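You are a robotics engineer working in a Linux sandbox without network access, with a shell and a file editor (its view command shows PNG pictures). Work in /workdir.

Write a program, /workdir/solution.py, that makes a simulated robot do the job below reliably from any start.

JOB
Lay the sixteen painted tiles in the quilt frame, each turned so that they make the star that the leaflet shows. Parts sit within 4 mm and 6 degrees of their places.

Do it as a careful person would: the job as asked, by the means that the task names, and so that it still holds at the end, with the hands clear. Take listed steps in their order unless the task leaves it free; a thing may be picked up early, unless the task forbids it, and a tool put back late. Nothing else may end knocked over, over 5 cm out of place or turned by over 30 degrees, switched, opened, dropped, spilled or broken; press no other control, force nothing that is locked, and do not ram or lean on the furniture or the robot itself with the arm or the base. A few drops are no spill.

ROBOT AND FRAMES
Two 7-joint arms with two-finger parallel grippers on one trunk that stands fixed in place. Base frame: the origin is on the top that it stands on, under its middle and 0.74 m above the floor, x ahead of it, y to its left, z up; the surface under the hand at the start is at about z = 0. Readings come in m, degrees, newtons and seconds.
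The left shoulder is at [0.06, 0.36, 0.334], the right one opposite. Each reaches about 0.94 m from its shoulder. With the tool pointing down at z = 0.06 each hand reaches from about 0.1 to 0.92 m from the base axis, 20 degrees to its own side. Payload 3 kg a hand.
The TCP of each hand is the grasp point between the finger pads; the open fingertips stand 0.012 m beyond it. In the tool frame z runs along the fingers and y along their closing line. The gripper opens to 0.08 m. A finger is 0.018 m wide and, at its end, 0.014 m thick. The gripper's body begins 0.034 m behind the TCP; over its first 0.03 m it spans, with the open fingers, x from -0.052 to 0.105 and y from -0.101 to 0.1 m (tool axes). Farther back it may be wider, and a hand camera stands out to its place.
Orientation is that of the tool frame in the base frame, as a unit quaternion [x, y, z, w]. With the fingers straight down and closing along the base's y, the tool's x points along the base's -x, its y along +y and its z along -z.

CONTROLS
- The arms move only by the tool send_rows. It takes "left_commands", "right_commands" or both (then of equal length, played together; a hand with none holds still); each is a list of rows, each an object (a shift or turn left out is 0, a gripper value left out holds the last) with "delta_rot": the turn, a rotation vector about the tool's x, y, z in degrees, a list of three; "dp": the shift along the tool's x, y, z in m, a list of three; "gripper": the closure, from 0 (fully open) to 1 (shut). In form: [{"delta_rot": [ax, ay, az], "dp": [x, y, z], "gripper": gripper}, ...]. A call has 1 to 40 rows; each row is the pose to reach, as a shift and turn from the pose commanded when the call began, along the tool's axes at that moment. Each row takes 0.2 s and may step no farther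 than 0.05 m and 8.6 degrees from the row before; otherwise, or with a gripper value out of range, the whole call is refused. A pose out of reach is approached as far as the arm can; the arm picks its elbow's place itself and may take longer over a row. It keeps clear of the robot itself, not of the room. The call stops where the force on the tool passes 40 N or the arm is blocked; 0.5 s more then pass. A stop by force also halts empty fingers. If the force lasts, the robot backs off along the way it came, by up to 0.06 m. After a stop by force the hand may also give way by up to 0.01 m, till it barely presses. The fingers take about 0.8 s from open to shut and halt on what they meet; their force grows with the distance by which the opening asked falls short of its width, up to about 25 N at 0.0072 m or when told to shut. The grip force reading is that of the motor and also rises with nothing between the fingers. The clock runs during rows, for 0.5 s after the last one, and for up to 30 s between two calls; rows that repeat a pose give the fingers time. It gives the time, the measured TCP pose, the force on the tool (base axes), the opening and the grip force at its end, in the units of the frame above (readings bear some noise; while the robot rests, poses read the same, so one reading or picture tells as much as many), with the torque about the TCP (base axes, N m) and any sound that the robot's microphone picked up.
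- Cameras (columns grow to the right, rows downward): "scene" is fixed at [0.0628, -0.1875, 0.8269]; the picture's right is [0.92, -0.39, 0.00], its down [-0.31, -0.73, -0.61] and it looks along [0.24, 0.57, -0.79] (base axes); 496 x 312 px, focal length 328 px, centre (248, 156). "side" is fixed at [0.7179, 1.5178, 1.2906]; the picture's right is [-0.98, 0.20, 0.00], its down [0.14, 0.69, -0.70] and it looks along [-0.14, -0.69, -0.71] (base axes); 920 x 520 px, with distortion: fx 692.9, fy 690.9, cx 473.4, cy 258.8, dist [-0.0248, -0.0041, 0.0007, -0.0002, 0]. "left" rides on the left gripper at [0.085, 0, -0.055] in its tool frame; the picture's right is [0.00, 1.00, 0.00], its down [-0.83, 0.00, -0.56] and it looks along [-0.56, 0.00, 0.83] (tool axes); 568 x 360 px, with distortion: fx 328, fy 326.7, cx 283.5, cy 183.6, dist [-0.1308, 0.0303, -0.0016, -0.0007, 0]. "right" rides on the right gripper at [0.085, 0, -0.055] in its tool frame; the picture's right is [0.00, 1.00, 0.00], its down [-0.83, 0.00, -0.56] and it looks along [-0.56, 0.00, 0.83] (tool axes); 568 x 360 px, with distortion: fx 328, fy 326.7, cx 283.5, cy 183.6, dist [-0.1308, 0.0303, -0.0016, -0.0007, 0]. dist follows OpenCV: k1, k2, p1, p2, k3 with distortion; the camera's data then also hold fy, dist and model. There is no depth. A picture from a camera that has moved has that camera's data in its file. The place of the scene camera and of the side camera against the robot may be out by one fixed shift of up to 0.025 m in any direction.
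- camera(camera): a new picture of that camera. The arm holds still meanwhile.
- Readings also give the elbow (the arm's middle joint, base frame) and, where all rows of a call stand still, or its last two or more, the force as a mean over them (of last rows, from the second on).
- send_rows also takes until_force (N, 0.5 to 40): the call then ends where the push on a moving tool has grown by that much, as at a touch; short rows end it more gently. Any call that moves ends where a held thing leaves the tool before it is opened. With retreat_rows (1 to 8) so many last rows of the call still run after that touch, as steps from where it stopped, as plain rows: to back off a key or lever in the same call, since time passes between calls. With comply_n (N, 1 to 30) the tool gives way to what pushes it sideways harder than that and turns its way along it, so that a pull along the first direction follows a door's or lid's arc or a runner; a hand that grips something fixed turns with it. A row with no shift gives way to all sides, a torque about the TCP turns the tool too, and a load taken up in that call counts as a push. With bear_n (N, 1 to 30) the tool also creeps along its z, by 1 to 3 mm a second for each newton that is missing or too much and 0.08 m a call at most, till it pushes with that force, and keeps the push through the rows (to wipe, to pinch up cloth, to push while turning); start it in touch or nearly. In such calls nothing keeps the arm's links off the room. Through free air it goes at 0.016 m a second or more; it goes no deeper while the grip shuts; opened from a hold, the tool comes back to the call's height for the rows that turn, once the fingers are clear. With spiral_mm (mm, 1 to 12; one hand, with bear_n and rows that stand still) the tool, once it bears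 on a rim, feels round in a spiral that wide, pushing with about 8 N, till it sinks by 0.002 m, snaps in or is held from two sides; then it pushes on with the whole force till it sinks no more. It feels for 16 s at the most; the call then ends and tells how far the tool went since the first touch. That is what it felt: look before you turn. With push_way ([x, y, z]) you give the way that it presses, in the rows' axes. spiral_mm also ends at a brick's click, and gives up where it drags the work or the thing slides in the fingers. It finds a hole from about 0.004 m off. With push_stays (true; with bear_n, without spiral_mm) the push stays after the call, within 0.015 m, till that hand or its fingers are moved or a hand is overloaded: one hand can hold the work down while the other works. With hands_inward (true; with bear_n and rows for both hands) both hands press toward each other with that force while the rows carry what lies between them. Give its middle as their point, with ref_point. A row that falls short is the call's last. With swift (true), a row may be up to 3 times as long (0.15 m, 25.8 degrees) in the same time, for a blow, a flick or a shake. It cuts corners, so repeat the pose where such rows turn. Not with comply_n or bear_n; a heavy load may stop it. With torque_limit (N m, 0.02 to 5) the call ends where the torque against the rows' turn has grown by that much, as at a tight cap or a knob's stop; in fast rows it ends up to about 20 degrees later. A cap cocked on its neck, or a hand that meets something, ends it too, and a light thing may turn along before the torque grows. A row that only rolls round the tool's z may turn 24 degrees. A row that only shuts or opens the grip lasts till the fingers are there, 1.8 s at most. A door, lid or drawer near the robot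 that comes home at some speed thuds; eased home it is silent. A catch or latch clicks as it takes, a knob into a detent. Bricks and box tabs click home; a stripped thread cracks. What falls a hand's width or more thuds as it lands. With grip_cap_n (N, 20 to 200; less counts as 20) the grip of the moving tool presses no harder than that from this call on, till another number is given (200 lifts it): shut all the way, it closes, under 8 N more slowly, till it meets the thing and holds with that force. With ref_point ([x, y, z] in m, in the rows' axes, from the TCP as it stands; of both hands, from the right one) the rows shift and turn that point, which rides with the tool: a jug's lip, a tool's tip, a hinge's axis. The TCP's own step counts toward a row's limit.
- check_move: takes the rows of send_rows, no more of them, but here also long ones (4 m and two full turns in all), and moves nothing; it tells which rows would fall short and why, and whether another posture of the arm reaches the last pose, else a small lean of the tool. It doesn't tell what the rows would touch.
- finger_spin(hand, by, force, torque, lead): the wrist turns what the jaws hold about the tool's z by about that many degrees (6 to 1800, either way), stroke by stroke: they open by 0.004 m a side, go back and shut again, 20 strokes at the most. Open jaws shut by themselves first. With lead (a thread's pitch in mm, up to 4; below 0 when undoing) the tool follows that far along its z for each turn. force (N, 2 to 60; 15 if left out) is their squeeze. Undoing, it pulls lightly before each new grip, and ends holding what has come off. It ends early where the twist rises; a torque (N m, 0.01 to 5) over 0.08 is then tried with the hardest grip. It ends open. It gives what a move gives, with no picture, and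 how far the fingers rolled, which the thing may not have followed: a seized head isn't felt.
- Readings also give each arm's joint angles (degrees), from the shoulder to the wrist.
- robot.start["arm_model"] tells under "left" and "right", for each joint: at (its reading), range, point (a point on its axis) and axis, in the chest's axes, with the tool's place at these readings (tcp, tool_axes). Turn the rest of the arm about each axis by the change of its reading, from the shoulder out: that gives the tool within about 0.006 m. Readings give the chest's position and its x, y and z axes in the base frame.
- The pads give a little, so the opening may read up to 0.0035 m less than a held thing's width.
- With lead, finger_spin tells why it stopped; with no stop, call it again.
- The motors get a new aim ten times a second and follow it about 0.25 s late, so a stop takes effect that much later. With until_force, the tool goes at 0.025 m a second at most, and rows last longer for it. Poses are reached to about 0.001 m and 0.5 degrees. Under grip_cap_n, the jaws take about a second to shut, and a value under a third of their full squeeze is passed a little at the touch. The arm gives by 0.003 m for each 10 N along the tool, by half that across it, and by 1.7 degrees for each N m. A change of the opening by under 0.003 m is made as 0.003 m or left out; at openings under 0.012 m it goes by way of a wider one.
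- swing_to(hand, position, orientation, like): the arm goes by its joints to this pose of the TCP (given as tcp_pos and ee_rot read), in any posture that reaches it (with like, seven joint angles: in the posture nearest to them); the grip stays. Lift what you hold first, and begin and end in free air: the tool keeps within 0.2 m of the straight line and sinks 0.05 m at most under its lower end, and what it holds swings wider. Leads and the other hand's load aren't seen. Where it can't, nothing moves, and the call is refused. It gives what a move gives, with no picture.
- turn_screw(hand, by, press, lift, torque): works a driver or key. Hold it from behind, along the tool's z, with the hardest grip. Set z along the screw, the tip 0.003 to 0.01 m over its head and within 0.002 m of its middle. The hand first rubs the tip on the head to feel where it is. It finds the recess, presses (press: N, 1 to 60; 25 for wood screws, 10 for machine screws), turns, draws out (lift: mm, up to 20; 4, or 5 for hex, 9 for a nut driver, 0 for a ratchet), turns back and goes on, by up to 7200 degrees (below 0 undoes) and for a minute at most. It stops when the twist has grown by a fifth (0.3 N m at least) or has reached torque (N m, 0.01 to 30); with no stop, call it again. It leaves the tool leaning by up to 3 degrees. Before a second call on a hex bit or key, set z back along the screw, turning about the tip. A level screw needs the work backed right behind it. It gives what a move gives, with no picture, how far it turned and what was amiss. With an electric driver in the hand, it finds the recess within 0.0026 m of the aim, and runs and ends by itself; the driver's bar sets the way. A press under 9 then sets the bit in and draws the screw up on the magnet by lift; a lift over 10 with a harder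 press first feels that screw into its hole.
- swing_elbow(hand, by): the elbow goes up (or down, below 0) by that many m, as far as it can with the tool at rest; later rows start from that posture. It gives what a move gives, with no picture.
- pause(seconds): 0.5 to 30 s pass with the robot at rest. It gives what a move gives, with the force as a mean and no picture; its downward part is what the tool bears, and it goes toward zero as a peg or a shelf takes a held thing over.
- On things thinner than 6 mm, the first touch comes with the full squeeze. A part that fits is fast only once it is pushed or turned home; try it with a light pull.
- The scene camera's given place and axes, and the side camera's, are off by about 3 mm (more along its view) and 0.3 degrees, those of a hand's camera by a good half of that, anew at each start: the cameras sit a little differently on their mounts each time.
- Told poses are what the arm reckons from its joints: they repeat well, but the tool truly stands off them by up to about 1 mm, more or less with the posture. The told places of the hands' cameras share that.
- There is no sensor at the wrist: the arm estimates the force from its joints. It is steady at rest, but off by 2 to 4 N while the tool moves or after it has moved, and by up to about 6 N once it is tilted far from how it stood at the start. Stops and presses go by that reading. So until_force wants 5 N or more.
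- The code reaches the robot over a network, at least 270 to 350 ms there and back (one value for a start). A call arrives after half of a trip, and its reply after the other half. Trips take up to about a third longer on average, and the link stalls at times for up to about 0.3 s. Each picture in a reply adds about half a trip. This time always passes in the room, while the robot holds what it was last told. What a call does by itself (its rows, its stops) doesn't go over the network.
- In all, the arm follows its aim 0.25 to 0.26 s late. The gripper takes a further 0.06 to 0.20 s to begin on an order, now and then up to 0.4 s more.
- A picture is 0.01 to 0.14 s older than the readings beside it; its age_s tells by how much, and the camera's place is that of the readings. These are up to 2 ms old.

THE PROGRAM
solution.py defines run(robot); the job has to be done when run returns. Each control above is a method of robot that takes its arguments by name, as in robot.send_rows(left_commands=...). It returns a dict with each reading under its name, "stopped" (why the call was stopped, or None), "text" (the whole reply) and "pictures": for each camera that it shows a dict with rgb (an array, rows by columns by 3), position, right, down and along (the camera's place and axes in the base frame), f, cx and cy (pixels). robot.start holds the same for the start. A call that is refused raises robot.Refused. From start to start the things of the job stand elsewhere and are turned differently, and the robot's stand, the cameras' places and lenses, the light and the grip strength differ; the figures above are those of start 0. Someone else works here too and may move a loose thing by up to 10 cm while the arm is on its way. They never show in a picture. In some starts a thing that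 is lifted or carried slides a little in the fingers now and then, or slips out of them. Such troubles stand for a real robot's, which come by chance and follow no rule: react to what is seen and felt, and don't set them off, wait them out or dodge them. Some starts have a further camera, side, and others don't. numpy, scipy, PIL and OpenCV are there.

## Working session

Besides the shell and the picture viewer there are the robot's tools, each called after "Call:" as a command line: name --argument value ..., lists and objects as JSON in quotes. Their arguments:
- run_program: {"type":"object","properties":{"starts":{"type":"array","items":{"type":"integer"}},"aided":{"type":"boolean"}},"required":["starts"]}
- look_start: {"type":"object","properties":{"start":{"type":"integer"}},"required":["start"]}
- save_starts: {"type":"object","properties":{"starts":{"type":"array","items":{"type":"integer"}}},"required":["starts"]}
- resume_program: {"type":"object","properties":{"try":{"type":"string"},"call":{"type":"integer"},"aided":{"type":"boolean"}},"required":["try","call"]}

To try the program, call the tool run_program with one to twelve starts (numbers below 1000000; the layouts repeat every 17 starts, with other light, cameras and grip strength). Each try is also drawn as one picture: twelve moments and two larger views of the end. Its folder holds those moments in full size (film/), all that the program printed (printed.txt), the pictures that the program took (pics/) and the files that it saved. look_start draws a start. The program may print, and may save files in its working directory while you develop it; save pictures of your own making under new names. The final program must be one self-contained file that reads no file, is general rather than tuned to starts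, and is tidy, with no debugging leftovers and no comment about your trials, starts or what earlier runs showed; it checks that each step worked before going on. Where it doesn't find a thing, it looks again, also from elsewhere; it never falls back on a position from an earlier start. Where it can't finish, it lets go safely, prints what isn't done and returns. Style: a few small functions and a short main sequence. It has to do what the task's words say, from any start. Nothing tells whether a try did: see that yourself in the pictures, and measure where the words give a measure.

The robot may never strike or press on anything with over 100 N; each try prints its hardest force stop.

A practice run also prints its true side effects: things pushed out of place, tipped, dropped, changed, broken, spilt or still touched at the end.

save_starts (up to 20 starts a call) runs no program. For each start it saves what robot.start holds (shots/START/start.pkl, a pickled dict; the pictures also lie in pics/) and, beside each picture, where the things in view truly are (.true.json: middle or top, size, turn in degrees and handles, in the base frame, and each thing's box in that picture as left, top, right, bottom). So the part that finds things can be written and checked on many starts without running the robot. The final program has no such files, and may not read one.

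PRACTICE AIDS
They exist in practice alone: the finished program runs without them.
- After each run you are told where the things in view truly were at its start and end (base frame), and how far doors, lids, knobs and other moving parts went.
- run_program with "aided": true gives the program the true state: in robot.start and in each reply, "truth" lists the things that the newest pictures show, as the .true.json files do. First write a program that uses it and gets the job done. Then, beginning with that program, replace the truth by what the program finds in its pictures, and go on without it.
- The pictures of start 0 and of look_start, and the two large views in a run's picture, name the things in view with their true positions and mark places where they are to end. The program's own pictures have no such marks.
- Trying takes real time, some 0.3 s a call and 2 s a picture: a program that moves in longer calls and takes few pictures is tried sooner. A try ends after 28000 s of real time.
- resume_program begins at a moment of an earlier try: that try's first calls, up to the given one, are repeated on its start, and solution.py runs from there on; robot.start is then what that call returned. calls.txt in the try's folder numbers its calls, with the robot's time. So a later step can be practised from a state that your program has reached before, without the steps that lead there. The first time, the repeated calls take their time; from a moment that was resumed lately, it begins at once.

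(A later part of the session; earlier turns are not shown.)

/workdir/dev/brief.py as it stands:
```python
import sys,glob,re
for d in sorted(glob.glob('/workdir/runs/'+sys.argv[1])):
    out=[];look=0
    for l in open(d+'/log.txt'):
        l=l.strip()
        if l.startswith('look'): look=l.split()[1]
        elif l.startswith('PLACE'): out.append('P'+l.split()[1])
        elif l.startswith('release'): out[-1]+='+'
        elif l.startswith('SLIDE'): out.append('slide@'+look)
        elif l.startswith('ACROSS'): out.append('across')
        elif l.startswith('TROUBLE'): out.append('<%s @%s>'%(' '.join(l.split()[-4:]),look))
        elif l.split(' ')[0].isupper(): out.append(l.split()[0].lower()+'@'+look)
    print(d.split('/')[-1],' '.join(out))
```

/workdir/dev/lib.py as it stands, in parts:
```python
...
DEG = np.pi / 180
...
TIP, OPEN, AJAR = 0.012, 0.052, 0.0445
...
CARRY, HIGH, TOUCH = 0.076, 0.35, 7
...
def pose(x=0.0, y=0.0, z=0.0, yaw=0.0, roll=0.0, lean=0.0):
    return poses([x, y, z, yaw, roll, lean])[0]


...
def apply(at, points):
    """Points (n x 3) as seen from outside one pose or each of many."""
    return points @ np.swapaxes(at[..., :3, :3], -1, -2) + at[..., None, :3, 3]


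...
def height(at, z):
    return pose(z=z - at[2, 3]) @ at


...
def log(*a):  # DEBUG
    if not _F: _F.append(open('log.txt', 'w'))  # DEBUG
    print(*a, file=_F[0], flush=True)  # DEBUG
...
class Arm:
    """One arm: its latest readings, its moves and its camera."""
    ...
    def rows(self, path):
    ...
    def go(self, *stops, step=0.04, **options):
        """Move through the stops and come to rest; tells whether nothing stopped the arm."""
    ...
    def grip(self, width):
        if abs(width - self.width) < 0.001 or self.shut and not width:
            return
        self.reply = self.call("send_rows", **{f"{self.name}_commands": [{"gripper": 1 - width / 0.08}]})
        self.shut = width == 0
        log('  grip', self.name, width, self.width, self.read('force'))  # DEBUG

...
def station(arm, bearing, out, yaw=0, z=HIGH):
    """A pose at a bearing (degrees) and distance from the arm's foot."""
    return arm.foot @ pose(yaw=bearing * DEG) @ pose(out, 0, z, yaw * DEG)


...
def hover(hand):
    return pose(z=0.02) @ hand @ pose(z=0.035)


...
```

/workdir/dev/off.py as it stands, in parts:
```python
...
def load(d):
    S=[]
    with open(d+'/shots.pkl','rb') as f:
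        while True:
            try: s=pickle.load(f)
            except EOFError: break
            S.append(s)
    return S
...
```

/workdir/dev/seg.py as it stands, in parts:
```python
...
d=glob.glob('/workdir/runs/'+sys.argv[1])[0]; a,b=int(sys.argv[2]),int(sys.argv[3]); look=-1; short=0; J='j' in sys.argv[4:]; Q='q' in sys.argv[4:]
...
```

View /workdir/tmp/a.png

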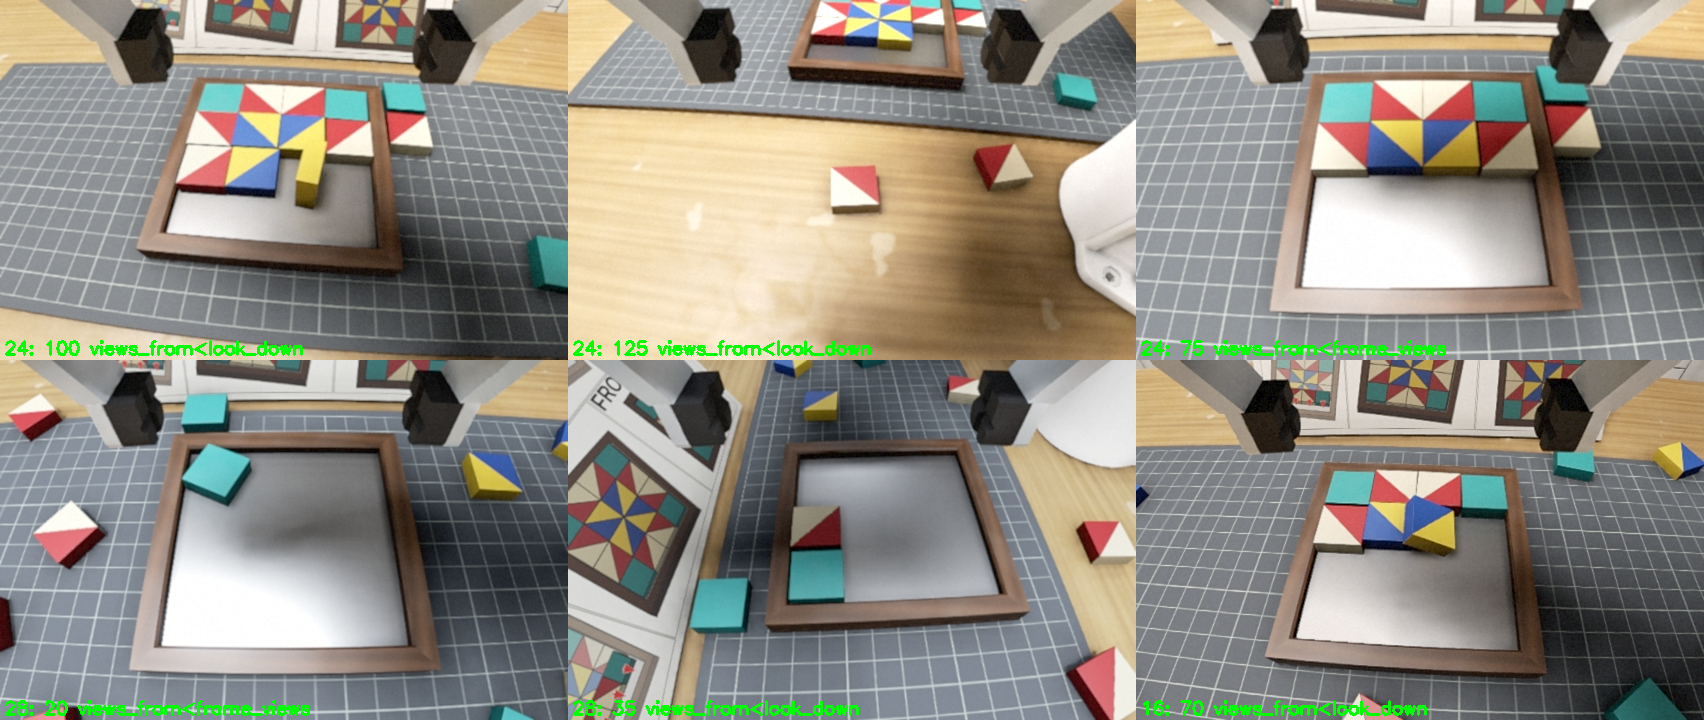

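```bash
cd /workdir; python3 dev/brief.py '017*t24'; python3 dev/brief.py '012*t7'; cat dev/seg.py; cat tmp/scan.py | head -60; python3 - <<'E'
import json,numpy as np
L=json.load(open('/workdir/dev/layouts.json'))
print(type(L), list(L)[:3] if isinstance(L,dict) else len(L))
x=L['7'] if isinstance(L,dict) else L[7]
print(str(x)[:2500])
E
```

```text
017_start24 P0+ P1+ P2 drop@26 <TROUBLE drop test @26> P2+ P3 <now the measured one @33> P3+ P4+ P5 drop@43 <TROUBLE drop test @43> P5 pull@46 <where it was expected @47> settle@50 P6 P6 drop@54 <TROUBLE drop test @54> P6 <hold of a tile @58> P5 settle@64 P6+ P7 drop@69 <TROUBLE drop test @69> P7+ P8 drop@76 <TROUBLE drop test @76> P8 pull@79 P8+ P9 drop@89 <TROUBLE drop test @89> P9+ P10 P10 drop@98 <TROUBLE drop test @98> survey@101 P10 <out of the fingers @115> P10 P10+ P11 <did not come up @124> P11+ P12 pull@130 P12 drop@138 <TROUBLE drop test @138> settle@141 P13 drop@143 <TROUBLE drop test @143> P13 <where it was expected @147> P13 <where it was expected @151> P13 <where it was expected @156> P13 <where it was expected @160> P13 <where it was expected @165> P13 <where it was expected @169> P13 pull@175 <where it was expected @176> P13 <where it was expected @181> P13 right@185 pull@189 P13 <where it was expected @200> <not to be seen @201> <not to be seen @202> <not to be seen @203> <not to be seen @204>
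012_start7 P0+ P1+ P2+ P3+ P4+ P5+ P6 <no way to go @35> P6+ P7+ P8+ P9+ P10 P10+ P11 <stopped over the frame @56> P11+ P12+ P13+ P14 right@67 pull@71 P14 right@73 pull@73 P14 P14+ P15 P15+
import sys,glob,re
# seg.py run from to  : compact log between looks
d=glob.glob('/workdir/runs/'+sys.argv[1])[0]; a,b=int(sys.argv[2]),int(sys.argv[3]); look=-1; short=0; J='j' in sys.argv[4:]; Q='q' in sys.argv[4:]
print('==',d.split('/')[-1])
for l in open(d+'/log.txt'):
    l=l.strip()
    if l.startswith('look'): look=int(l.split()[1])
    if not a<=look<=b: continue
    if 'fall short' in l: short+=1; why=l.split(': ')[2].split(';')[0]; continue
    if short: print(' short x%d'%short,why); short=0
    if l.startswith('cell'):
        v=[float(x) for x in re.findall(r'-?[\d.]+',l)]
        if v[1]>.36 and v[2]**2+v[3]**2<14 and abs(v[5])<4: continue
    if l.startswith('go'):
        if Q and 'stopped' not in l: continue
        p=re.findall(r'\[[^]]*\]',l); v=[float(x) for x in re.findall(r'-?[\d.]+',l)]
        l='go %s %.0f %.0f %.1f|%.0f %.0f %.0f'%(l.split()[1][0],*v[:6])+(' e%s'%v[6:9] if max(map(abs,v[6:9]))>1.5 else '')+(' F%s'%v[9:12] if max(map(abs,v[9:12]))>4 else '')+(' '+' '.join('%.0f'%x for x in v[12:19]) if J else '')+(' STOP '+l.split('hand): ')[1][:38] if 'stopped' in l else '')
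    if l.startswith('grip'):
        if Q or l.split()[2]!='0': continue
        l='shut '+l.split()[3]
    if l.startswith('frame (') or l.startswith('swing') and not J: continue
    print(l.replace(', ',' '))
LAY = {"0": [[0.443, 0.337], [[0.639, 0.378, 0.016, 84.0, 0], [0.109, 0.208, 0.016, 12.0, 0], [0.228, 0.016, 0.016, 20.0, 0], [0.152, 0.091, 0.016, 38.0, 0], [0.584, 0.464, 0.016, 148.0, 0], [0.328, 0.238, 0.016, -63.0, 0], [0.573, 0.592, 0.016, -101.0, 0], [0.756, 0.445, 0.016, 149.0, 0], [0.179, 0.162, 0.016, 61.0, 0], [0.612, 0.534, 0.016, 158.0, 0], [0.337, 0.012, 0.014, 172.0, 15], [0.385, 0.502, 0.015, -151.0, 18], [0.419, 0.141, 0.016, -59.0, 0], [0.674, 0.589, 0.016, 173.0, 0], [0.591, 0.686, 0.016, -25.0, 0], [0.283, 0.378, 0.016, -50.0, 0]]], "1": [[0.405, 0.229], [[0.595, 0.269, 0.016, -133.0, 0], [0.211, 0.218, 0.016, -132.0, 0], [0.232, -0.079, 0.016, 144.0, 0], [0.249, 0.047, 0.016, -175.0, 0], [0.651, 0.303, 0.016, 9.0, 0], [0.289, 0.115, 0.016, 49.0, 0], [0.536, 0.598, 0.013, 103.0, 11], [0.634, 0.436, 0.016, 100.0, 0], [0.112, 0.03, 0.016, 174.0, 0], [0.612, 0.367, 0.016, 60.0, 0], [0.18, -0.037, 0.016, 31.0, 0], [0.573, 0.52, 0.016, -8.0, 0], [0.33, 0.004, 0.016, 143.0, 0], [0.712, 0.401, 0.016, -144.0, 0], [0.252, 0.388, 0.008, -159.0, 0], [0.13, 0.165, 0.016, -158.0, 0]]], "2": [[0.546, 0.372], [[0.75, 0.476, 0.016, 105.0, 0], [0.22, 0.272, 0.013, -139.0, 16], [0.415, 0.145, 0.016, -155.0, 0], [0.375, 0.089, 0.016, 12.0, 0], [0.663, 0.489, 0.016, -135.0, 0], [0.441, 0.272, 0.016, 121.0, 0], [0.628, 0.674, 0.015, -23.0, 17], [0.878, 0.507, 0.016, 27.0, 0], [0.336, 0.4, 0.013, 162.0, 11], [0.791, 0.659, 0.016, 39.0, 0], [0.286, 0.135, 0.016, -157.0, 0], [0.704, 0.749, 0.015, -153.0, 24], [0.52, 0.167, 0.016, 42.0, 0], [0.827, 0.582, 0.016, 8.0, 0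], [0.489, 0.554, 0.013, 111.0, 11], [0.237, 0.376, 0.008, 98.0, 0]]], "3": [[0.405, 0.231], [[0.597, 0.297, 0.016, 156.0, 0], [0.186, 0.234, 0.014, -62.0, 16], [0.148, -0.048, 0.016, 104.0, 0], [0.213, 0.086, 0.016, 96.0, 0], [0.522, 0.348, 0.016, -135.0, 0], [0.272, 0.121, 0.016, 39.0, 0], [0.573, 0.539, 0.016, 133.0, 0], [0.721, 0.431, 0.016, 21.0, 0], [0.108, 0.083, 0.016, 48.0, 0], [0.663, 0.324, 0.016, -110.0, 0], [0.321, -0.071, 0.015, -120.0, 19], [0.4, 0.452, 0.014, -2.0, 13], [0.319, 0.039, 0.016, -117.0, 0], [0.68, 0.501, 0.015, 9.0, 16], [0.339, 0.583, 0.008, -72.0, 0], [0.06, 0.194, 0.008, -1.0, 0]]], "4": [[0.402, 0.231], [[0.651, 0.29, 0.016, 38.0, 0], [0.124, 0.076, 0.016, 28.0, 0], [0.182, -0.094, 0.014, -131.0, 18], [0.233, 0.059, 0.016, -41.0, 0], [0.535, 0.349, 0.016, -29.0, 0], [0.289, 0.115, 0.016, 49.0, 0], [0.566, 0.491, 0.016, 175.0, 0], [0.665, 0.365, 0.016, 68.0, 0], [0.087, 0.167, 0.008, 36.0, 0], [0.577, 0.403, 0.016, 43.0, 0], [0.25, -0.018, 0.016, 75.0, 0], [0.454, 0.404, 0.016, 84.0, 0], [0.33, 0.027, 0.016, -12.0, 0], [0.66, 0.48, 0.016, -91.0, 0], [0.334, 0.423, 0.008, -124.0, 0], [0.163, 0.223, 0.013, 97.0, 11]]], "5": [[0.474, 0.302], [[0.701, 0.343, 0.016, 129.0, 0], [0.115, 0.16, 0.015, -86.0, 16], [0.38, 0.007, 0.016, 161.0, 0], [0.313, 0.057, 0.016, 51.0, 0], [0.578, 0.438, 0.016, -55.0, 0], [0.394, 0.182, 0.016, -132.0, 0], [0.672, 0.6, 0.016, 23.0, 0], [0.802, 0.44, 0.016, 122.0, 0], [0.218, 0.249, 0.016, -143.0, 0], [0.661, 0.445, 0.016, 161.0, 0], [0.196, 0.07, 0.016, 35.0, 0], [0.502, 0.548, 0.015, 124.0, 19], [0.426, 0.127, 0.016, -63.0, 0], [0.752, 0.504, 0.016, 23.0, 0], [0.627, 0.687, 0.013, -155.0, 15], [0.279, 0.393, 0.008, 60.0, 0]]], "6": [[0.406, 0.232], [[0.58, 0.27, 0.016, 157.0, 0], [0.274, 0.33, 0.013, 145.0, 14],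 [0.288, -0.055, 0.016, 94.0, 0], [0.211, 0.107, 0.016, -43.0, 0], [0.522, 0.348, 0.016, -135.0, 0], [0.288, 0.115, 0.016, 49.0, 0], [0.612, 0.583, 0.013, 66.0, 12], [0.702, 0.353, 0.016, -103.0, 0], [0.106, 0.15, 0.015, 115.0, 18], [0.6, 0.392, 0.016, 54.0, 0], [0.165, -0.012, 0.016, -46.0, 0], [0.237, 0.268, 0.016, 45.0, 0], [0.351, 0.031, 0.016, -53.0, 0], [0.675, 0.486, 0.016, -98.0, 0], [0.464, 0.406, 0.016, 39.0, 0], [0.112, 0.024, 0.016, -106.0, 0]]], "7": [[0.407, 0.372], [[0.602, 0.426, 0.016, 149.0, 0], [0.245, 0.541, 0.008, -139.0, 0], [0.321, 0.07, 0.015, -30.0, 18], [0.267, 0.115, 0.016, -129.0, 0], [0.51, 0.463, 0.016, -99.0, 0], [0.281, 0.229, 0.016, -30.0, 0], [0.534, 0.736, 0.013, -147.0, 12], [0.659, 0.682, 0.013, -173.0, 11], [0.176, 0.422, 0.008, -29.0, 0], [0.728, 0.54, 0.016, -3.0, 0], [0.207, 0.189, 0.016, 46.0, 0], [0.427, 0.625, 0.013, -159.0, 13], [0.344, 0.132, 0.016, 57.0, 0], [0.605, 0.639, 0.016, 72.0, 0], [0.493, 0.559, 0.016, -48.0, 0], [0.183, 0.268, 0.016, -53.0, 0]]], "8": [[0.475, 0.303], [[0.667, 0.405, 0.016, 136.0, 0], [0.194, 0.28, 0.008, 139.0, 0], [0.267, -0.006, 0.016, -145.0, 0], [0.39, 0.018, 0.016, 167.0, 0], [0.561, 0.407, 0.016, -34.0, 0], [0.345, 0.208, 0.016, 91.0, 0], [0.539, 0.526, 0.016, -160.0, 0], [0.757, 0.469, 0.016, -114.0, 0], [0.354, 0.406, 0.014, 117.0, 15], [0.648, 0.474, 0.016, 43.0, 0], [0.299, 0.134, 0.016, 58.0, 0], [0.523, 0.664, 0.008, 38.0, 0], [0.433, 0.121, 0.016, 73.0, 0], [0.713, 0.569, 0.016, -131.0, 0], [0.433, 0.487, 0.014, 9.0, 13], [0.185, 0.17, 0.016, 139.0, 0]]], "9": [[0.406, 0.234], [[0.61, 0.264, 0.016, 21.0, 0], [0.231, 0.173, 0.016, -43.0, 0], [0.269, -0.074, 0.016, 71.0, 0], [0.233, 0.059, 0.016, -41.0, 0], [0.5, 0.353, 0.016, -41.0, 0], [0.288, 0.136, 0.016, -128.0, 0], [0.409, 0.445,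 0.016, 69.0, 0], [0.657, 0.312, 0.016, -102.0, 0], [0.151, 0.207, 0.013, -54.0, 14], [0.564, 0.416, 0.016, 7.0, 0], [0.111, 0.015, 0.016, -171.0, 0], [0.575, 0.545, 0.016, -176.0, 0], [0.546, 0.313, 0.016, -63.0, 0], [0.674, 0.524, 0.013, 91.0, 11], [0.272, 0.32, 0.014, 113.0, 16], [0.222, 0.267, 0.015, 122.0, 19]]], "10": [[0.4, 0.242], [[0.58, 0.29, 0.016, 135.0, 0], [0.199, 0.228, 0.016, 100.0, 0], [0.295, -0.073, 0.016, -81.0, 0], [0.14, 0.03, 0.016, 107.0, 0], [0.522, 0.348, 0.016, -135.0, 0], [0.289, 0.115, 0.016, 49.0, 0], [0.573, 0.593, 0.016, -37.0, 0], [0.573, 0.409, 0.016, 3.0, 0], [0.263, 0.391, 0.008, 121.0, 0], [0.701, 0.443, 0.016, -122.0, 0], [0.165, -0.035, 0.016, 132.0, 0], [0.493, 0.491, 0.016, 10.0, 0], [0.338, 0.024, 0.016, 124.0, 0], [0.637, 0.496, 0.016, 13.0, 0], [0.333, 0.467, 0.008, -14.0, 0], [0.126, 0.174, 0.014, -116.0, 16]]], "11": [[0.372, 0.265], [[0.544, 0.325, 0.016, 135.0, 0], [0.239, 0.435, 0.008, -138.0, 0], [0.14, -0.048, 0.015, 75.0, 17], [0.144, 0.05, 0.016, 159.0, 0], [0.497, 0.387, 0.016, 96.0, 0], [0.283, 0.093, 0.016, -137.0, 0], [0.513, 0.584, 0.016, 158.0, 0], [0.658, 0.35, 0.016, 91.0, 0], [0.129, 0.204, 0.016, -147.0, 0], [0.68, 0.432, 0.016, -67.0, 0], [0.235, -0.016, 0.016, -80.0, 0], [0.374, 0.478, 0.016, -116.0, 0], [0.52, 0.224, 0.016, 135.0, 0], [0.57, 0.504, 0.016, 68.0, 0], [0.478, 0.481, 0.016, 162.0, 0], [0.161, 0.267, 0.016, 107.0, 0]]], "12": [[0.479, 0.301], [[0.387, 0.191, 0.016, 115.0, 0], [0.404, 0.432, 0.016, 175.0, 0], [0.35, 0.036, 0.016, 180.0, 0], [0.205, 0.016, 0.013, -143.0, 14], [0.617, 0.477, 0.016, 53.0, 0], [0.329, 0.152, 0.016, -132.0, 0], [0.53, 0.592, 0.013, -91.0, 11], [0.771, 0.364, 0.013, 169.0, 12], [0.257, 0.397, 0.008, 51.0, 0], [0.724, 0.57, 0.016, 138.0, 0], [0.281, 0.007, 0.016, 118.0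, 0], [0.654, 0.592, 0.016, -163.0, 0], [0.417, 0.127, 0.016, 130.0, 0], [0.759, 0.508, 0.016, 8.0, 0], [0.471, 0.53, 0.013, -115.0, 12], [0.17, 0.218, 0.014, -139.0, 19]]], "13": [[0.407, 0.233], [[0.617, 0.281, 0.016, -53.0, 0], [0.247, 0.31, 0.013, 152.0, 12], [0.291, 0.001, 0.016, 130.0, 0], [0.245, -0.075, 0.016, 143.0, 0], [0.523, 0.318, 0.016, -97.0, 0], [0.271, 0.131, 0.016, -141.0, 0], [0.43, 0.434, 0.016, -96.0, 0], [0.722, 0.4, 0.016, -95.0, 0], [0.112, 0.144, 0.016, 112.0, 0], [0.716, 0.486, 0.012, 128.0, 13], [0.205, 0.027, 0.016, 150.0, 0], [0.582, 0.524, 0.016, 134.0, 0], [0.312, 0.074, 0.016, 49.0, 0], [0.569, 0.417, 0.016, -81.0, 0], [0.275, 0.54, 0.008, -124.0, 0], [0.147, 0.21, 0.013, -166.0, 11]]], "14": [[0.404, 0.233], [[0.587, 0.27, 0.016, -137.0, 0], [0.205, 0.256, 0.014, -38.0, 17], [0.23, -0.098, 0.016, -131.0, 0], [0.27, 0.003, 0.016, 11.0, 0], [0.511, 0.327, 0.016, -167.0, 0], [0.289, 0.115, 0.016, 49.0, 0], [0.29, 0.384, 0.008, -177.0, 0], [0.615, 0.399, 0.016, -51.0, 0], [0.13, 0.044, 0.016, 11.0, 0], [0.701, 0.296, 0.013, -123.0, 14], [0.173, -0.05, 0.016, -76.0, 0], [0.435, 0.397, 0.016, -165.0, 0], [0.383, 0.036, 0.016, 116.0, 0], [0.709, 0.484, 0.013, 13.0, 12], [0.537, 0.531, 0.016, -21.0, 0], [0.115, 0.175, 0.013, 129.0, 13]]], "15": [[0.476, 0.301], [[0.663, 0.305, 0.016, 27.0, 0], [0.414, 0.484, 0.008, -132.0, 0], [0.287, 0.01, 0.016, -16.0, 0], [0.373, -0.005, 0.016, 81.0, 0], [0.622, 0.463, 0.016, -156.0, 0], [0.332, 0.151, 0.016, 141.0, 0], [0.502, 0.717, 0.008, -76.0, 0], [0.769, 0.542, 0.016, -137.0, 0], [0.283, 0.34, 0.013, -89.0, 12], [0.71, 0.395, 0.016, -13.0, 0], [0.202, 0.089, 0.016, 177.0, 0], [0.479, 0.534, 0.013, -19.0, 13], [0.425, 0.138, 0.016, -57.0, 0], [0.797, 0.438, 0.016, -4.0, 0], [0.566, 0.583, 0.016, 59.0, 0],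 [0.14, 0.202, 0.013, -16.0, 11]]], "16": [[0.406, 0.232], [[0.58, 0.29, 0.016, 135.0, 0], [0.319, 0.344, 0.016, -161.0, 0], [0.153, -0.023, 0.016, 2.0, 0], [0.233, 0.059, 0.016, -41.0, 0], [0.523, 0.33, 0.016, 180.0, 0], [0.286, 0.105, 0.016, -63.0, 0], [0.607, 0.53, 0.016, -90.0, 0], [0.635, 0.345, 0.016, 41.0, 0], [0.044, 0.16, 0.008, 122.0, 0], [0.673, 0.424, 0.016, -154.0, 0], [0.293, -0.084, 0.016, 159.0, 0], [0.466, 0.501, 0.016, 6.0, 0], [0.378, 0.021, 0.016, 33.0, 0], [0.704, 0.363, 0.016, 109.0, 0], [0.508, 0.558, 0.014, 43.0, 18], [0.196, 0.2, 0.016, 170.0, 0]]]}

def fake(L, left, right):
    F, T = LAY[str(L)]; frame = pose(*F, RIM, -45 * DEG)
    b = Bench(frame, frame @ pose(.176, 0, -RIM), [left.foot, right.foot, pose()])
    for x, y, z, yaw, tilt in T:
        s = np.sign(relative(frame, pose(x, y))[0, 3]); at = pose(x, y, z, yaw * DEG, *(s * tilt * DEG * frame[:2, 1])) @ pose(z=.008)
        b.loose.append(Tile('teal', at, .003))
    return b

def why(arm, stops):
    path = arm.path(stops)
    r = arm.robot.check_move(**arm.rows(path[::-(len(path) // 40 + 1)][::-1]))
    t = r.get(f"{arm.name} hand would fall short")
    if t is None: return 'OK'
    t = str(t); k = t.split(': ')[1].split(';')[0]
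    k = k.replace('the arm would meet ', '').replace("the robot's ", '').replace('the other arm', 'oth').replace(' at its end (1 is at the shoulder)', '').replace('joint ', 'j').replace(', ', '')
    return k[:12] + ('*' if 'another posture' in t else '')

def scan(arm, left, right, pick, enough):
    for L in range(17):
        b = fake(L, left, right)
        for t in b.loose:
            r = apart(t.at, left.foot)
            if not pick(r): continue
            res = []
            for c, hand, o in grips(arm, b, t, None):
                v = values_of(relative(t.at, hand))
                res.append('%d/%d:%s' % (values_of(hand)[3] / DEG, round(np.arcsin(relative(hand, t.at)[0, 2]) / -DEG), why(arm, [hover(hand), hand @ pose(z=.015), hand, height(hand, CARRY)])))
                if sum(q.endswith('OK') for q in res) >= enough or len(res) > 15: break
            log('T', arm.name[0], L, '%.2f,%.2f r%.2f t%d' % (*t.at[:2, 3], r, tilt_of(t.at) / DEG), sum(q.endswith('OK') for q in res), len(res), ' '.join(res))

<class 'dict'> ['0', '1', '2']
[[0.407, 0.372], [[0.602, 0.426, 0.016, 149.0, 0], [0.245, 0.541, 0.008, -139.0, 0], [0.321, 0.07, 0.015, -30.0, 18], [0.267, 0.115, 0.016, -129.0, 0], [0.51, 0.463, 0.016, -99.0, 0], [0.281, 0.229, 0.016, -30.0, 0], [0.534, 0.736, 0.013, -147.0, 12], [0.659, 0.682, 0.013, -173.0, 11], [0.176, 0.422, 0.008, -29.0, 0], [0.728, 0.54, 0.016, -3.0, 0], [0.207, 0.189, 0.016, 46.0, 0], [0.427, 0.625, 0.013, -159.0, 13], [0.344, 0.132, 0.016, 57.0, 0], [0.605, 0.639, 0.016, 72.0, 0], [0.493, 0.559, 0.016, -48.0, 0], [0.183, 0.268, 0.016, -53.0, 0]]]
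```

```bash
cd /workdir; python3 dev/seg.py '017*t24' 188 194 j | cut -c1-170 | head -70; python3 dev/seg.py '012*t7' 71 76 j | cut -c1-170 | head -60
```

```text
== 017_start24
look 188 views_from<calibrate
go r 266 232 150.0|45 7 -7 70 24 1 117 -10 30 34
look 189 views_from<calibrate
mount [-0.0088  0.5629  2.0511  0.3173  0.4491 -1.0906  0.3012  0.0751 -0.0667 -0.6725] 99 [0.1288 0.2578]
 short x12 the arm would meet the robot's body
go r 302 77 350.0|90 0 0 57 -9 4 126 1 62 -30
swing right (302.4 77.3 350.0 | 90.0 0.0 0.0) (302.3 77.4 350.2 | 90.2 0.1 -0.1) [56.7 -9.0 4.1 126.2 0.6 62.7 -29.6] 2299.8
swing right (440.0 -360.0 350.0 | 0.0 0.0 0.0) (439.8 -360.2 350.5 | -0.2 0.1 -0.1) [0.0 -30.7 0.0 146.2 0.1 64.5 0.2] 2302.7
swing left (438.6 326.9 350.0 | -45.0 0.0 0.0) (438.7 326.7 349.9 | -45.0 -0.1 -0.1) [5.3 -30.7 -0.3 146.2 0.0 64.3 -39.9] 2306.5
PULL red (175.9 422.1 16.6 | -29.6 0.3 0.9)
 short x4 joint 2, 4 at its end (1 is at the shoulder)
go l 205 438 78.3|28 -19 35 -19 -2 -10 170 -1 52 1
look 190 look_at<pull_out
note 1 shown 2 loose 13 laid
tile red (175.8 422.2 16.3 | -29.3 -0.7 0.4) 0.0037
 short x4 joint 4 at its end (1 is at the shoulder)
go l 205 438 78.1|28 -19 35 -19 -2 -10 170 -1 52 1
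shut 0.0
go l 185 427 43.3|28 -19 35 -18 6 -9 172 3 42 -2
go l 185 427 28.3|28 -19 35 e[-0.3 -0.3 2.9] -18 10 -9 172 4 38 -2 STOP the force on the tool changed by as mu
go l 202 444 29.7|28 -19 35 -19 11 -10 168 2 41 -3
go l 222 455 78.1|28 -19 35 -18 1 -11 166 -1 53 -0
look 191 look_at<pull_out
note 1 shown 2 loose 13 laid
tile red (175.5 424.7 15.9 | -30.5 -2.1 -0.6) 0.0037
 short x12 joint 4 at its end (1 is at the shoulder)
go l 208 430 77.7|9 -6 40 -14 -2 -6 171 -9 51 -2
shut 0.0
go l 186 426 42.9|9 -6 40 -14 6 -7 173 -11 41 -1
go l 186 426 27.9|9 -6 40 e[-0.5 0.1 3.3] -14 9 -7 172 -11 38 -1 STOP the force on the tool changed by as mu
go l 203 443 29.7|9 -6 40 -15 11 -8 168 -11 40 -3 STOP the force on the tool passed its limit
go l 225 447 77.7|9 -6 40 -14 0 -7 167 -10 52 -3
look 192 look_at<pull_out
note 1 shown 2 loose 13 laid
tile red (176.8 428.2 15.0 | -28.5 -0.2 1.2) 0.0037
 short x12 joint 4 at its end (1 is at the shoulder)
go l 198 454 76.8|50 -31 26 -23 -2 -17 170 8 51 3
shut 0.0
go l 184 437 42.0|50 -31 26 -22 7 -14 172 15 42 -2
go l 184 437 27.0|50 -31 26 e[0.5 0.2 4.3] -22 10 -13 171 18 40 -4 STOP the force on the tool changed by as mu
go l 201 454 29.8|50 -31 26 -22 12 -14 167 18 42 -4
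go l 215 471 76.8|50 -31 26 -23 1 -18 166 9 53 2
look 193 look_at<pull_out
note 1 shown 2 loose 13 laid
tile red (180.7 432.9 16.8 | -30.9 -0.4 1.5) 0.0037
 short x20 joint 4 at its end (1 is at the shoulder)
go l 209 450 78.6|31 -21 34 -18 -1 -13 169 -0 52 0
shut 0.0
go l 190 438 43.8|31 -21 34 -18 6 -12 171 2 43 -1
go l 190 438 28.8|31 -21 34 e[-0.1 -0.1 2.5] -18 10 -11 170 4 40 -3 STOP the force on the tool changed by as mu
go l 207 455 29.8|31 -21 34 e[-13.5 -13.2 1.4] -18 11 -12 169 4 41 -3 STOP the force on the tool passed its limit
go l 226 467 78.6|31 -21 34 -18 2 -14 164 -0 54 -1
look 194 look_at<pull_out
note 1 shown 2 loose 13 laid
tile red (180.8 433.2 15.8 | -30.3 -1.5 0.5) 0.0037
 short x20 the arm would meet the robot's body
go l 202 459 77.6|51 -31 25 -23 -2 -18 170 8 51 3
shut 0.0
go l 188 442 42.7|51 -31 25 -21 7 -16 171 16 43 -2
go l 188 442 27.7|51 -31 25 e[0.2 0.1 3.4] -21 10 -14 170 18 40 -4 STOP the force on the tool changed by as mu
go l 205 458 29.6|51 -31 25 -22 13 -15 166 18 43 -4
go l 219 476 77.6|51 -31 25 -22 2 -19 165 9 53 2
== 012_start7
look 71 views_from<calibrate
mount [-0.1571  0.6014  0.9555 -0.5838 -0.5234 -0.4884  0.0369  0.0113 -0.0434 -0.6069] 132 [0.1131 0.2114]
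 short x4 the arm would meet the other arm
go r 302 77 350.0|90 0 0 57 -9 4 126 1 63 -29
swing right (302.4 77.2 350.0 | 90.0 0.0 0.0) (302.8 77.9 349.9 | 89.8 -0.1 -0.1) [56.5 -8.8 4.3 125.9 0.6 62.9 -29.3] 957.9
swing right (440.0 -360.1 350.0 | 0.0 0.0 0.0) (440.0 -360.2 350.2 | 0.0 0.0 0.2) [0.1 -30.5 -0.1 146.0 -0.1 64.8 0.0] 960.6
swing left (438.6 326.8 350.0 | -45.0 0.0 0.0) (438.1 326.8 350.4 | -45.0 -0.2 -0.2) [5.3 -30.8 -0.4 146.3 -0.1 64.3 -40.0] 964.3
PULL red (169.1 423.1 9.6 | -29.1 -0.6 2.4)
 short x16 the arm would meet the robot's body
go l 194 453 67.7|50 -37 31 -21 6 -19 165 10 57 -0
look 72 look_at<pull_out
note 2 shown 2 loose 14 laid
tile red (175.8 422.0 15.8 | -29.1 -1.5 -1.1) 0.0036
go l 384 395 175.0|-45 6 6 -3 -19 -1 165 -10 40 -41
look 73 views_from<frame_views
note 0 shown 2 loose 14 laid
PLACE 14 red (175.8 422.0 15.8 | -29.1 -1.5 -1.1) r 0.131 left 1
 short x16 the arm would meet the robot's body
RIGHT
go l 439 327 350.0|-45 0 0 4 -31 1 146 0 65 -40
swing left (438.6 326.8 350.0 | -45.0 0.0 0.0) (438.6 326.5 350.1 | -44.8 0.2 0.2) [4.0 -30.6 1.0 146.1 0.4 64.6 -40.1] 998.0
swing left (335.0 836.2 350.0 | 60.0 0.0 0.0) (334.4 836.8 350.5 | 60.1 -0.0 0.3) [35.2 3.2 -96.2 116.1 3.3 64.4 -2.4] 1001.7
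swing right (302.4 77.2 350.0 | 90.0 0.0 0.0) (302.4 77.9 350.0 | 90.1 0.0 -0.3) [58.3 -8.9 2.7 126.1 0.2 62.6 -29.3] 1004.4
 short x4 the arm would meet the other arm
swing right (302.4 77.2 350.0 | 90.0 0.0 0.0) (302.6 77.6 350.1 | 90.0 0.1 -0.2) [58.3 -9.0 2.6 126.2 0.3 62.6 -29.3] 1007.0
swing right (440.0 -360.1 350.0 | 0.0 0.0 0.0) (440.1 -360.1 350.2 | -0.3 0.3 0.1) [0.1 -30.6 -0.2 146.1 0.2 64.6 0.2] 1009.7
swing left (438.6 326.8 350.0 | -45.0 0.0 0.0) (438.6 325.9 349.8 | -45.2 0.1 -0.3) [5.5 -30.7 -0.3 146.3 -0.4 64.2 -39.8] 1013.5
PULL red (175.8 422.0 15.8 | -29.1 -1.5 -1.1)
 short x8 the arm would meet the robot's body
go l 188 453 77.6|68 -37 15 -96 -6 52 173 24 52 0
look 74 look_at<pull_out
note 1 shown 2 loose 14 laid
tile red (175.9 421.5 15.7 | -29.3 -0.4 -0.5) 0.0038
shut 0.0
go l 180 432 42.8|68 -37 15 -126 -52 108 168 72 81 -32
go l 180 432 27.8|68 -37 15 e[0.3 0.2 3.4] -129 -52 112 168 74 80 -33 STOP the force on the tool changed by as mu
go l 205 457 29.7|68 -37 15 F[-0.6 -3.8 4.7] -134 -54 111 162 71 82 -32
go l 213 478 77.6|68 -37 15 e[0.6 0.7 -1.8] -130 -53 99 162 62 86 -30
look 75 look_at<pull_out
note 1 shown 2 loose 14 laid
tile red (198.8 445.6 14.3 | -29.0 -3.3 -1.9) 0.0037
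go l 439 327 350.0|-45 0 0 e[-0.2 -1.7 -0.4] -67 -63 56 142 48 88 -82
swing left (438.6 326.8 350.0 | -45.0 0.0 0.0) (438.5 327.0 350.0 | -44.9 0.0 0.0) [5.2 -30.7 -0.2 146.2 -0.1 64.5 -39.8] 1051.7
go l 384 394 175.0|-45 6 6 -2 -19 -3 165 -11 40 -40
look 76 views_from<frame_views
note 0 shown 2 loose 14 laid
PLACE 14 red (198.8 445.6 14.3 | -29.0 -3.3 -1.9) r 0.163 left 1
 short x4 the arm would meet the robot's body
go l 219 436 70.0|-30 12 26 e[1.8 0.4 1.1] -70 -66 105 174 71 68 -81
```

```bash
cd /workdir; cat > tmp/scan2.py <<'E'

def why(arm, stops):
    path = arm.path(stops)
    r = arm.robot.check_move(**arm.rows(path[::-(len(path) // 40 + 1)][::-1]))
    t = r.get(f"{arm.name} hand would fall short")
    if t is None: return '+'
    t = str(t)
    return 'b' if 'body' in t else 'j' if 'joint' in t else 'x'

def run(robot):
    left, right = Arm(robot, "left"), Arm(robot, "right")
    for arm in (left, right): arm.go(height(arm.at, HIGH))
    right.go(station(right, 0, 0.38))
    left.go(pose(.384, .394, .175, -45 * DEG)); left.grip(OPEN)
    for r in (.131, .145, .16):
      for lean in (40, 45):
        for ahead in (0, .008, .012, .016):
            s = ''
            for yaw in range(-57, 58, 10):
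                t = station(left, 28, r, yaw, .016)
                hand = t @ pose(ahead, 0, -.0043 if lean == 40 else -.001) @ pose(lean=lean * DEG) @ pose(z=TIP)
                s += why(left, [hover(hand), hand @ pose(z=.015), hand])
            log('S', r, lean, ahead, s)
E
cat dev/lib.py tmp/scan2.py > solution.py
```

```text
(no output)
```

Call:
run_program --starts '[7]' --aided true

```text
start 7: the program ran to its end; ended at 109 s after 293 calls; force stops 0; side effects: none; picture: runs/018_start7/film.png
truly, at the start (base frame, m): quilt tile middle [0.602, 0.426, 0.016], turned 149.0 degrees; quilt tile middle [0.245, 0.541, 0.008], turned -139.0 degrees; quilt tile middle [0.321, 0.07, 0.015], turned -30.0 degrees; quilt tile middle [0.267, 0.115, 0.016], turned -129.0 degrees; quilt tile middle [0.51, 0.463, 0.016], turned -99.0 degrees; quilt tile middle [0.281, 0.229, 0.016], turned -30.0 degrees; quilt tile middle [0.534, 0.736, 0.013], turned -147.0 degrees; quilt tile middle [0.659, 0.682, 0.013], turned -173.0 degrees; quilt tile middle [0.176, 0.422, 0.008], turned -29.0 degrees; quilt tile middle [0.728, 0.54, 0.016], turned -3.0 degrees; quilt tile middle [0.207, 0.189, 0.016], turned 46.0 degrees; quilt tile middle [0.427, 0.625, 0.013], turned -159.0 degrees; quilt tile middle [0.344, 0.132, 0.016], turned 57.0 degrees; quilt tile middle [0.605, 0.639, 0.016], turned 72.0 degrees; quilt tile middle [0.493, 0.559, 0.016], turned -48.0 degrees; quilt tile middle [0.183, 0.268, 0.016], turned -53.0 degrees
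truly, at the end (base frame, m): quilt tile middle [0.602, 0.426, 0.016], turned 149.0 degrees; quilt tile middle [0.245, 0.541, 0.008], turned -139.0 degrees; quilt tile middle [0.321, 0.07, 0.015], turned -30.0 degrees; quilt tile middle [0.267, 0.115, 0.016], turned -129.0 degrees; quilt tile middle [0.51, 0.463, 0.016], turned -99.0 degrees; quilt tile middle [0.281, 0.229, 0.016], turned -30.0 degrees; quilt tile middle [0.534, 0.736, 0.013], turned -147.0 degrees; quilt tile middle [0.659, 0.682, 0.013], turned -173.0 degrees; quilt tile middle [0.176, 0.422, 0.008], turned -29.0 degrees; quilt tile middle [0.728, 0.54, 0.016], turned -3.0 degrees; quilt tile middle [0.207, 0.189, 0.016], turned 46.0 degrees; quilt tile middle [0.427, 0.625, 0.013], turned -159.0 degrees; quilt tile middle [0.344, 0.132, 0.016], turned 57.0 degrees; quilt tile middle [0.605, 0.639, 0.016], turned 72.0 degrees; quilt tile middle [0.493, 0.559, 0.016], turned -48.0 degrees; quilt tile middle [0.183, 0.268, 0.016], turned -53.0 degrees
```

```bash
cd /workdir; cp dev/lib.py solution.py; grep '^S' runs/018*/log.txt
```

```text
S 0.131 40 0 b++bbb+bbb++
S 0.131 40 0.008 b+++++++++++
S 0.131 40 0.012 ++++++++++++
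S 0.131 40 0.016 ++++++++++++
S 0.131 45 0 b+++++++++++
S 0.131 45 0.008 ++++++++++++
S 0.131 45 0.012 ++++++++++++
S 0.131 45 0.016 ++++++++++++
S 0.145 40 0 ++++++++++++
S 0.145 40 0.008 ++++++++++++
S 0.145 40 0.012 ++++++++++++
S 0.145 40 0.016 ++++++++++++
S 0.145 45 0 ++++++++++++
S 0.145 45 0.008 ++++++++++++
S 0.145 45 0.012 ++++++++++++
S 0.145 45 0.016 ++++++++++++
S 0.16 40 0 ++++++++++++
S 0.16 40 0.008 ++++++++++++
S 0.16 40 0.012 ++++++++++++
S 0.16 40 0.016 ++++++++++++
S 0.16 45 0 ++++++++++++
S 0.16 45 0.008 ++++++++++++
S 0.16 45 0.012 ++++++++++++
S 0.16 45 0.016 ++++++++++++
```

```bash
cd /workdir; python3 dev/seg.py '017*t24' 196 203 j | cut -c1-170 | head -50; grep -h 'go left' runs/01[1-7]*/log.txt | python3 -c "
import sys,re,numpy as np
sys.path.insert(0,'dev')
from lib import *
R=[]
for l in sys.stdin:
    v=[float(x) for x in re.findall(r'-?[\d.]+',l)[:19]]
    h=pose(*np.array(v[:3])/1000,*np.array(v[3:6])*DEG); w=apply(h,np.array([[0,0,.2]]))[0]
    R.append((np.hypot(w[0]-.06,w[1]-.36),w[2],*v[12:19]))
R=np.array(R)
for a in np.arange(.21,.36,.01):
    m=(R[:,0]>=a)&(R[:,0]<a+.01)
    if m.any(): print('%.2f'%a,m.sum(),'j4',np.percentile(R[m,5],[10,50,90]),'|j3|',np.percentile(abs(R[m,4]),[10,50,90]))
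"
```

```text
== 017_start24
look 196 views_from<frame_views
note 1 shown 3 loose 13 laid
PLACE 13 red (363.7 442.4 57.4 | -44.3 -4.2 4.8) r 0.315 left 1
go l 367 445 118.6|-134 -4 5 11 -10 -30 167 -6 28 -148
look 197 look_at<approach
note 3 shown 3 loose 13 laid
tile red (378.0 429.2 54.8 | 97.4 33.9 36.1) 0.025
go l 387 415 111.3|-88 36 18 11 4 -7 154 -43 54 -49
look 198 look_at<approach
note 2 shown 3 loose 13 laid
tile red (359.6 413.2 22.4 | 133.0 28.4 -17.9) 0.025
go l 358 404 83.1|-46 15 -4 1 -2 -15 169 -68 15 7
look 199 look_at<approach
note 1 shown 3 loose 13 laid
tile red (361.3 438.9 47.6 | -40.9 -56.9 -69.4) 0.025
go l 342 453 105.3|50 -22 -29 -112 31 48 160 -118 -15 101
look 200 look_at<approach
note 0 shown 3 loose 13 laid
TROUBLE a red tile is not where it was expected
go l 342 453 105.6|50 -22 -30 -112 31 48 160 -118 -15 101
 short x16 joint 6, 7 at its end (1 is at the shoulder)
go l 342 453 140.0|50 -22 -30 -110 19 50 161 -116 -25 107
look 201 views_from<look_down
note 0 shown 2 loose 13 laid
 short x24 joint 6, 7 at its end (1 is at the shoulder)
TROUBLE the frame is not to be seen
go l 342 453 139.6|50 -22 -30 -110 19 50 161 -116 -25 107
 short x16 joint 6, 7 at its end (1 is at the shoulder)
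go l 342 453 140.0|50 -22 -30 -110 19 50 161 -116 -25 107
look 202 views_from<look_down
note 0 shown 2 loose 13 laid
 short x24 joint 6, 7 at its end (1 is at the shoulder)
TROUBLE the frame is not to be seen
go l 342 453 139.6|50 -22 -30 -110 19 50 161 -116 -25 107
 short x16 joint 6, 7 at its end (1 is at the shoulder)
go l 342 453 140.0|50 -22 -30 -110 18 50 161 -116 -26 107
look 203 views_from<look_down
note 1 shown 3 loose 13 laid
 short x24 joint 6, 7 at its end (1 is at the shoulder)
TROUBLE the frame is not to be seen
go l 342 453 140.6|50 -22 -30 -110 18 50 161 -116 -26 107
 short x16 joint 6, 7 at its end (1 is at the shoulder)
go l 342 453 140.0|50 -22 -30 -110 19 50 161 -116 -25 107
0.21 5 j4 [155.48 166.3  171.48] |j3| [ 13.92  81.6  129.48]
0.22 12 j4 [166.4 167.3 172. ] |j3| [ 16.89  97.8  104.3 ]
0.23 27 j4 [167.18 171.6  173.7 ] |j3| [ 13.3 102.6 117.7]
0.24 72 j4 [161.2  171.95 173.8 ] |j3| [ 46.69 100.7  114.28]
0.25 150 j4 [167.29 171.7  173.7 ] |j3| [ 63.24  99.1  114.82]
0.26 103 j4 [166.28 171.3  173.7 ] |j3| [ 50.36  91.8  115.52]
0.27 149 j4 [167.1 172.1 173.8] |j3| [ 40.88  84.5  116.8 ]
0.28 283 j4 [165.5 170.4 173.6] |j3| [ 24.82  74.8  117.46]
0.29 154 j4 [164.4 169.6 173.7] |j3| [  8.76  61.25 117.82]
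0.30 209 j4 [162.78 170.9  172.1 ] |j3| [  3.28  18.7  108.36]
0.31 454 j4 [163.63 169.1  171.  ] |j3| [ 1.7  17.45 82.84]
0.32 499 j4 [159.28 167.2  169.12] |j3| [  2.5   20.2  101.94]
0.33 406 j4 [156.55 165.6  167.3 ] |j3| [ 3.1  16.1  91.85]
0.34 714 j4 [159.3 164.3 165.5] |j3| [ 2.33 18.3  65.98]
0.35 471 j4 [158.8 162.2 164. ] |j3| [ 2.4 16.6 60.1]
```

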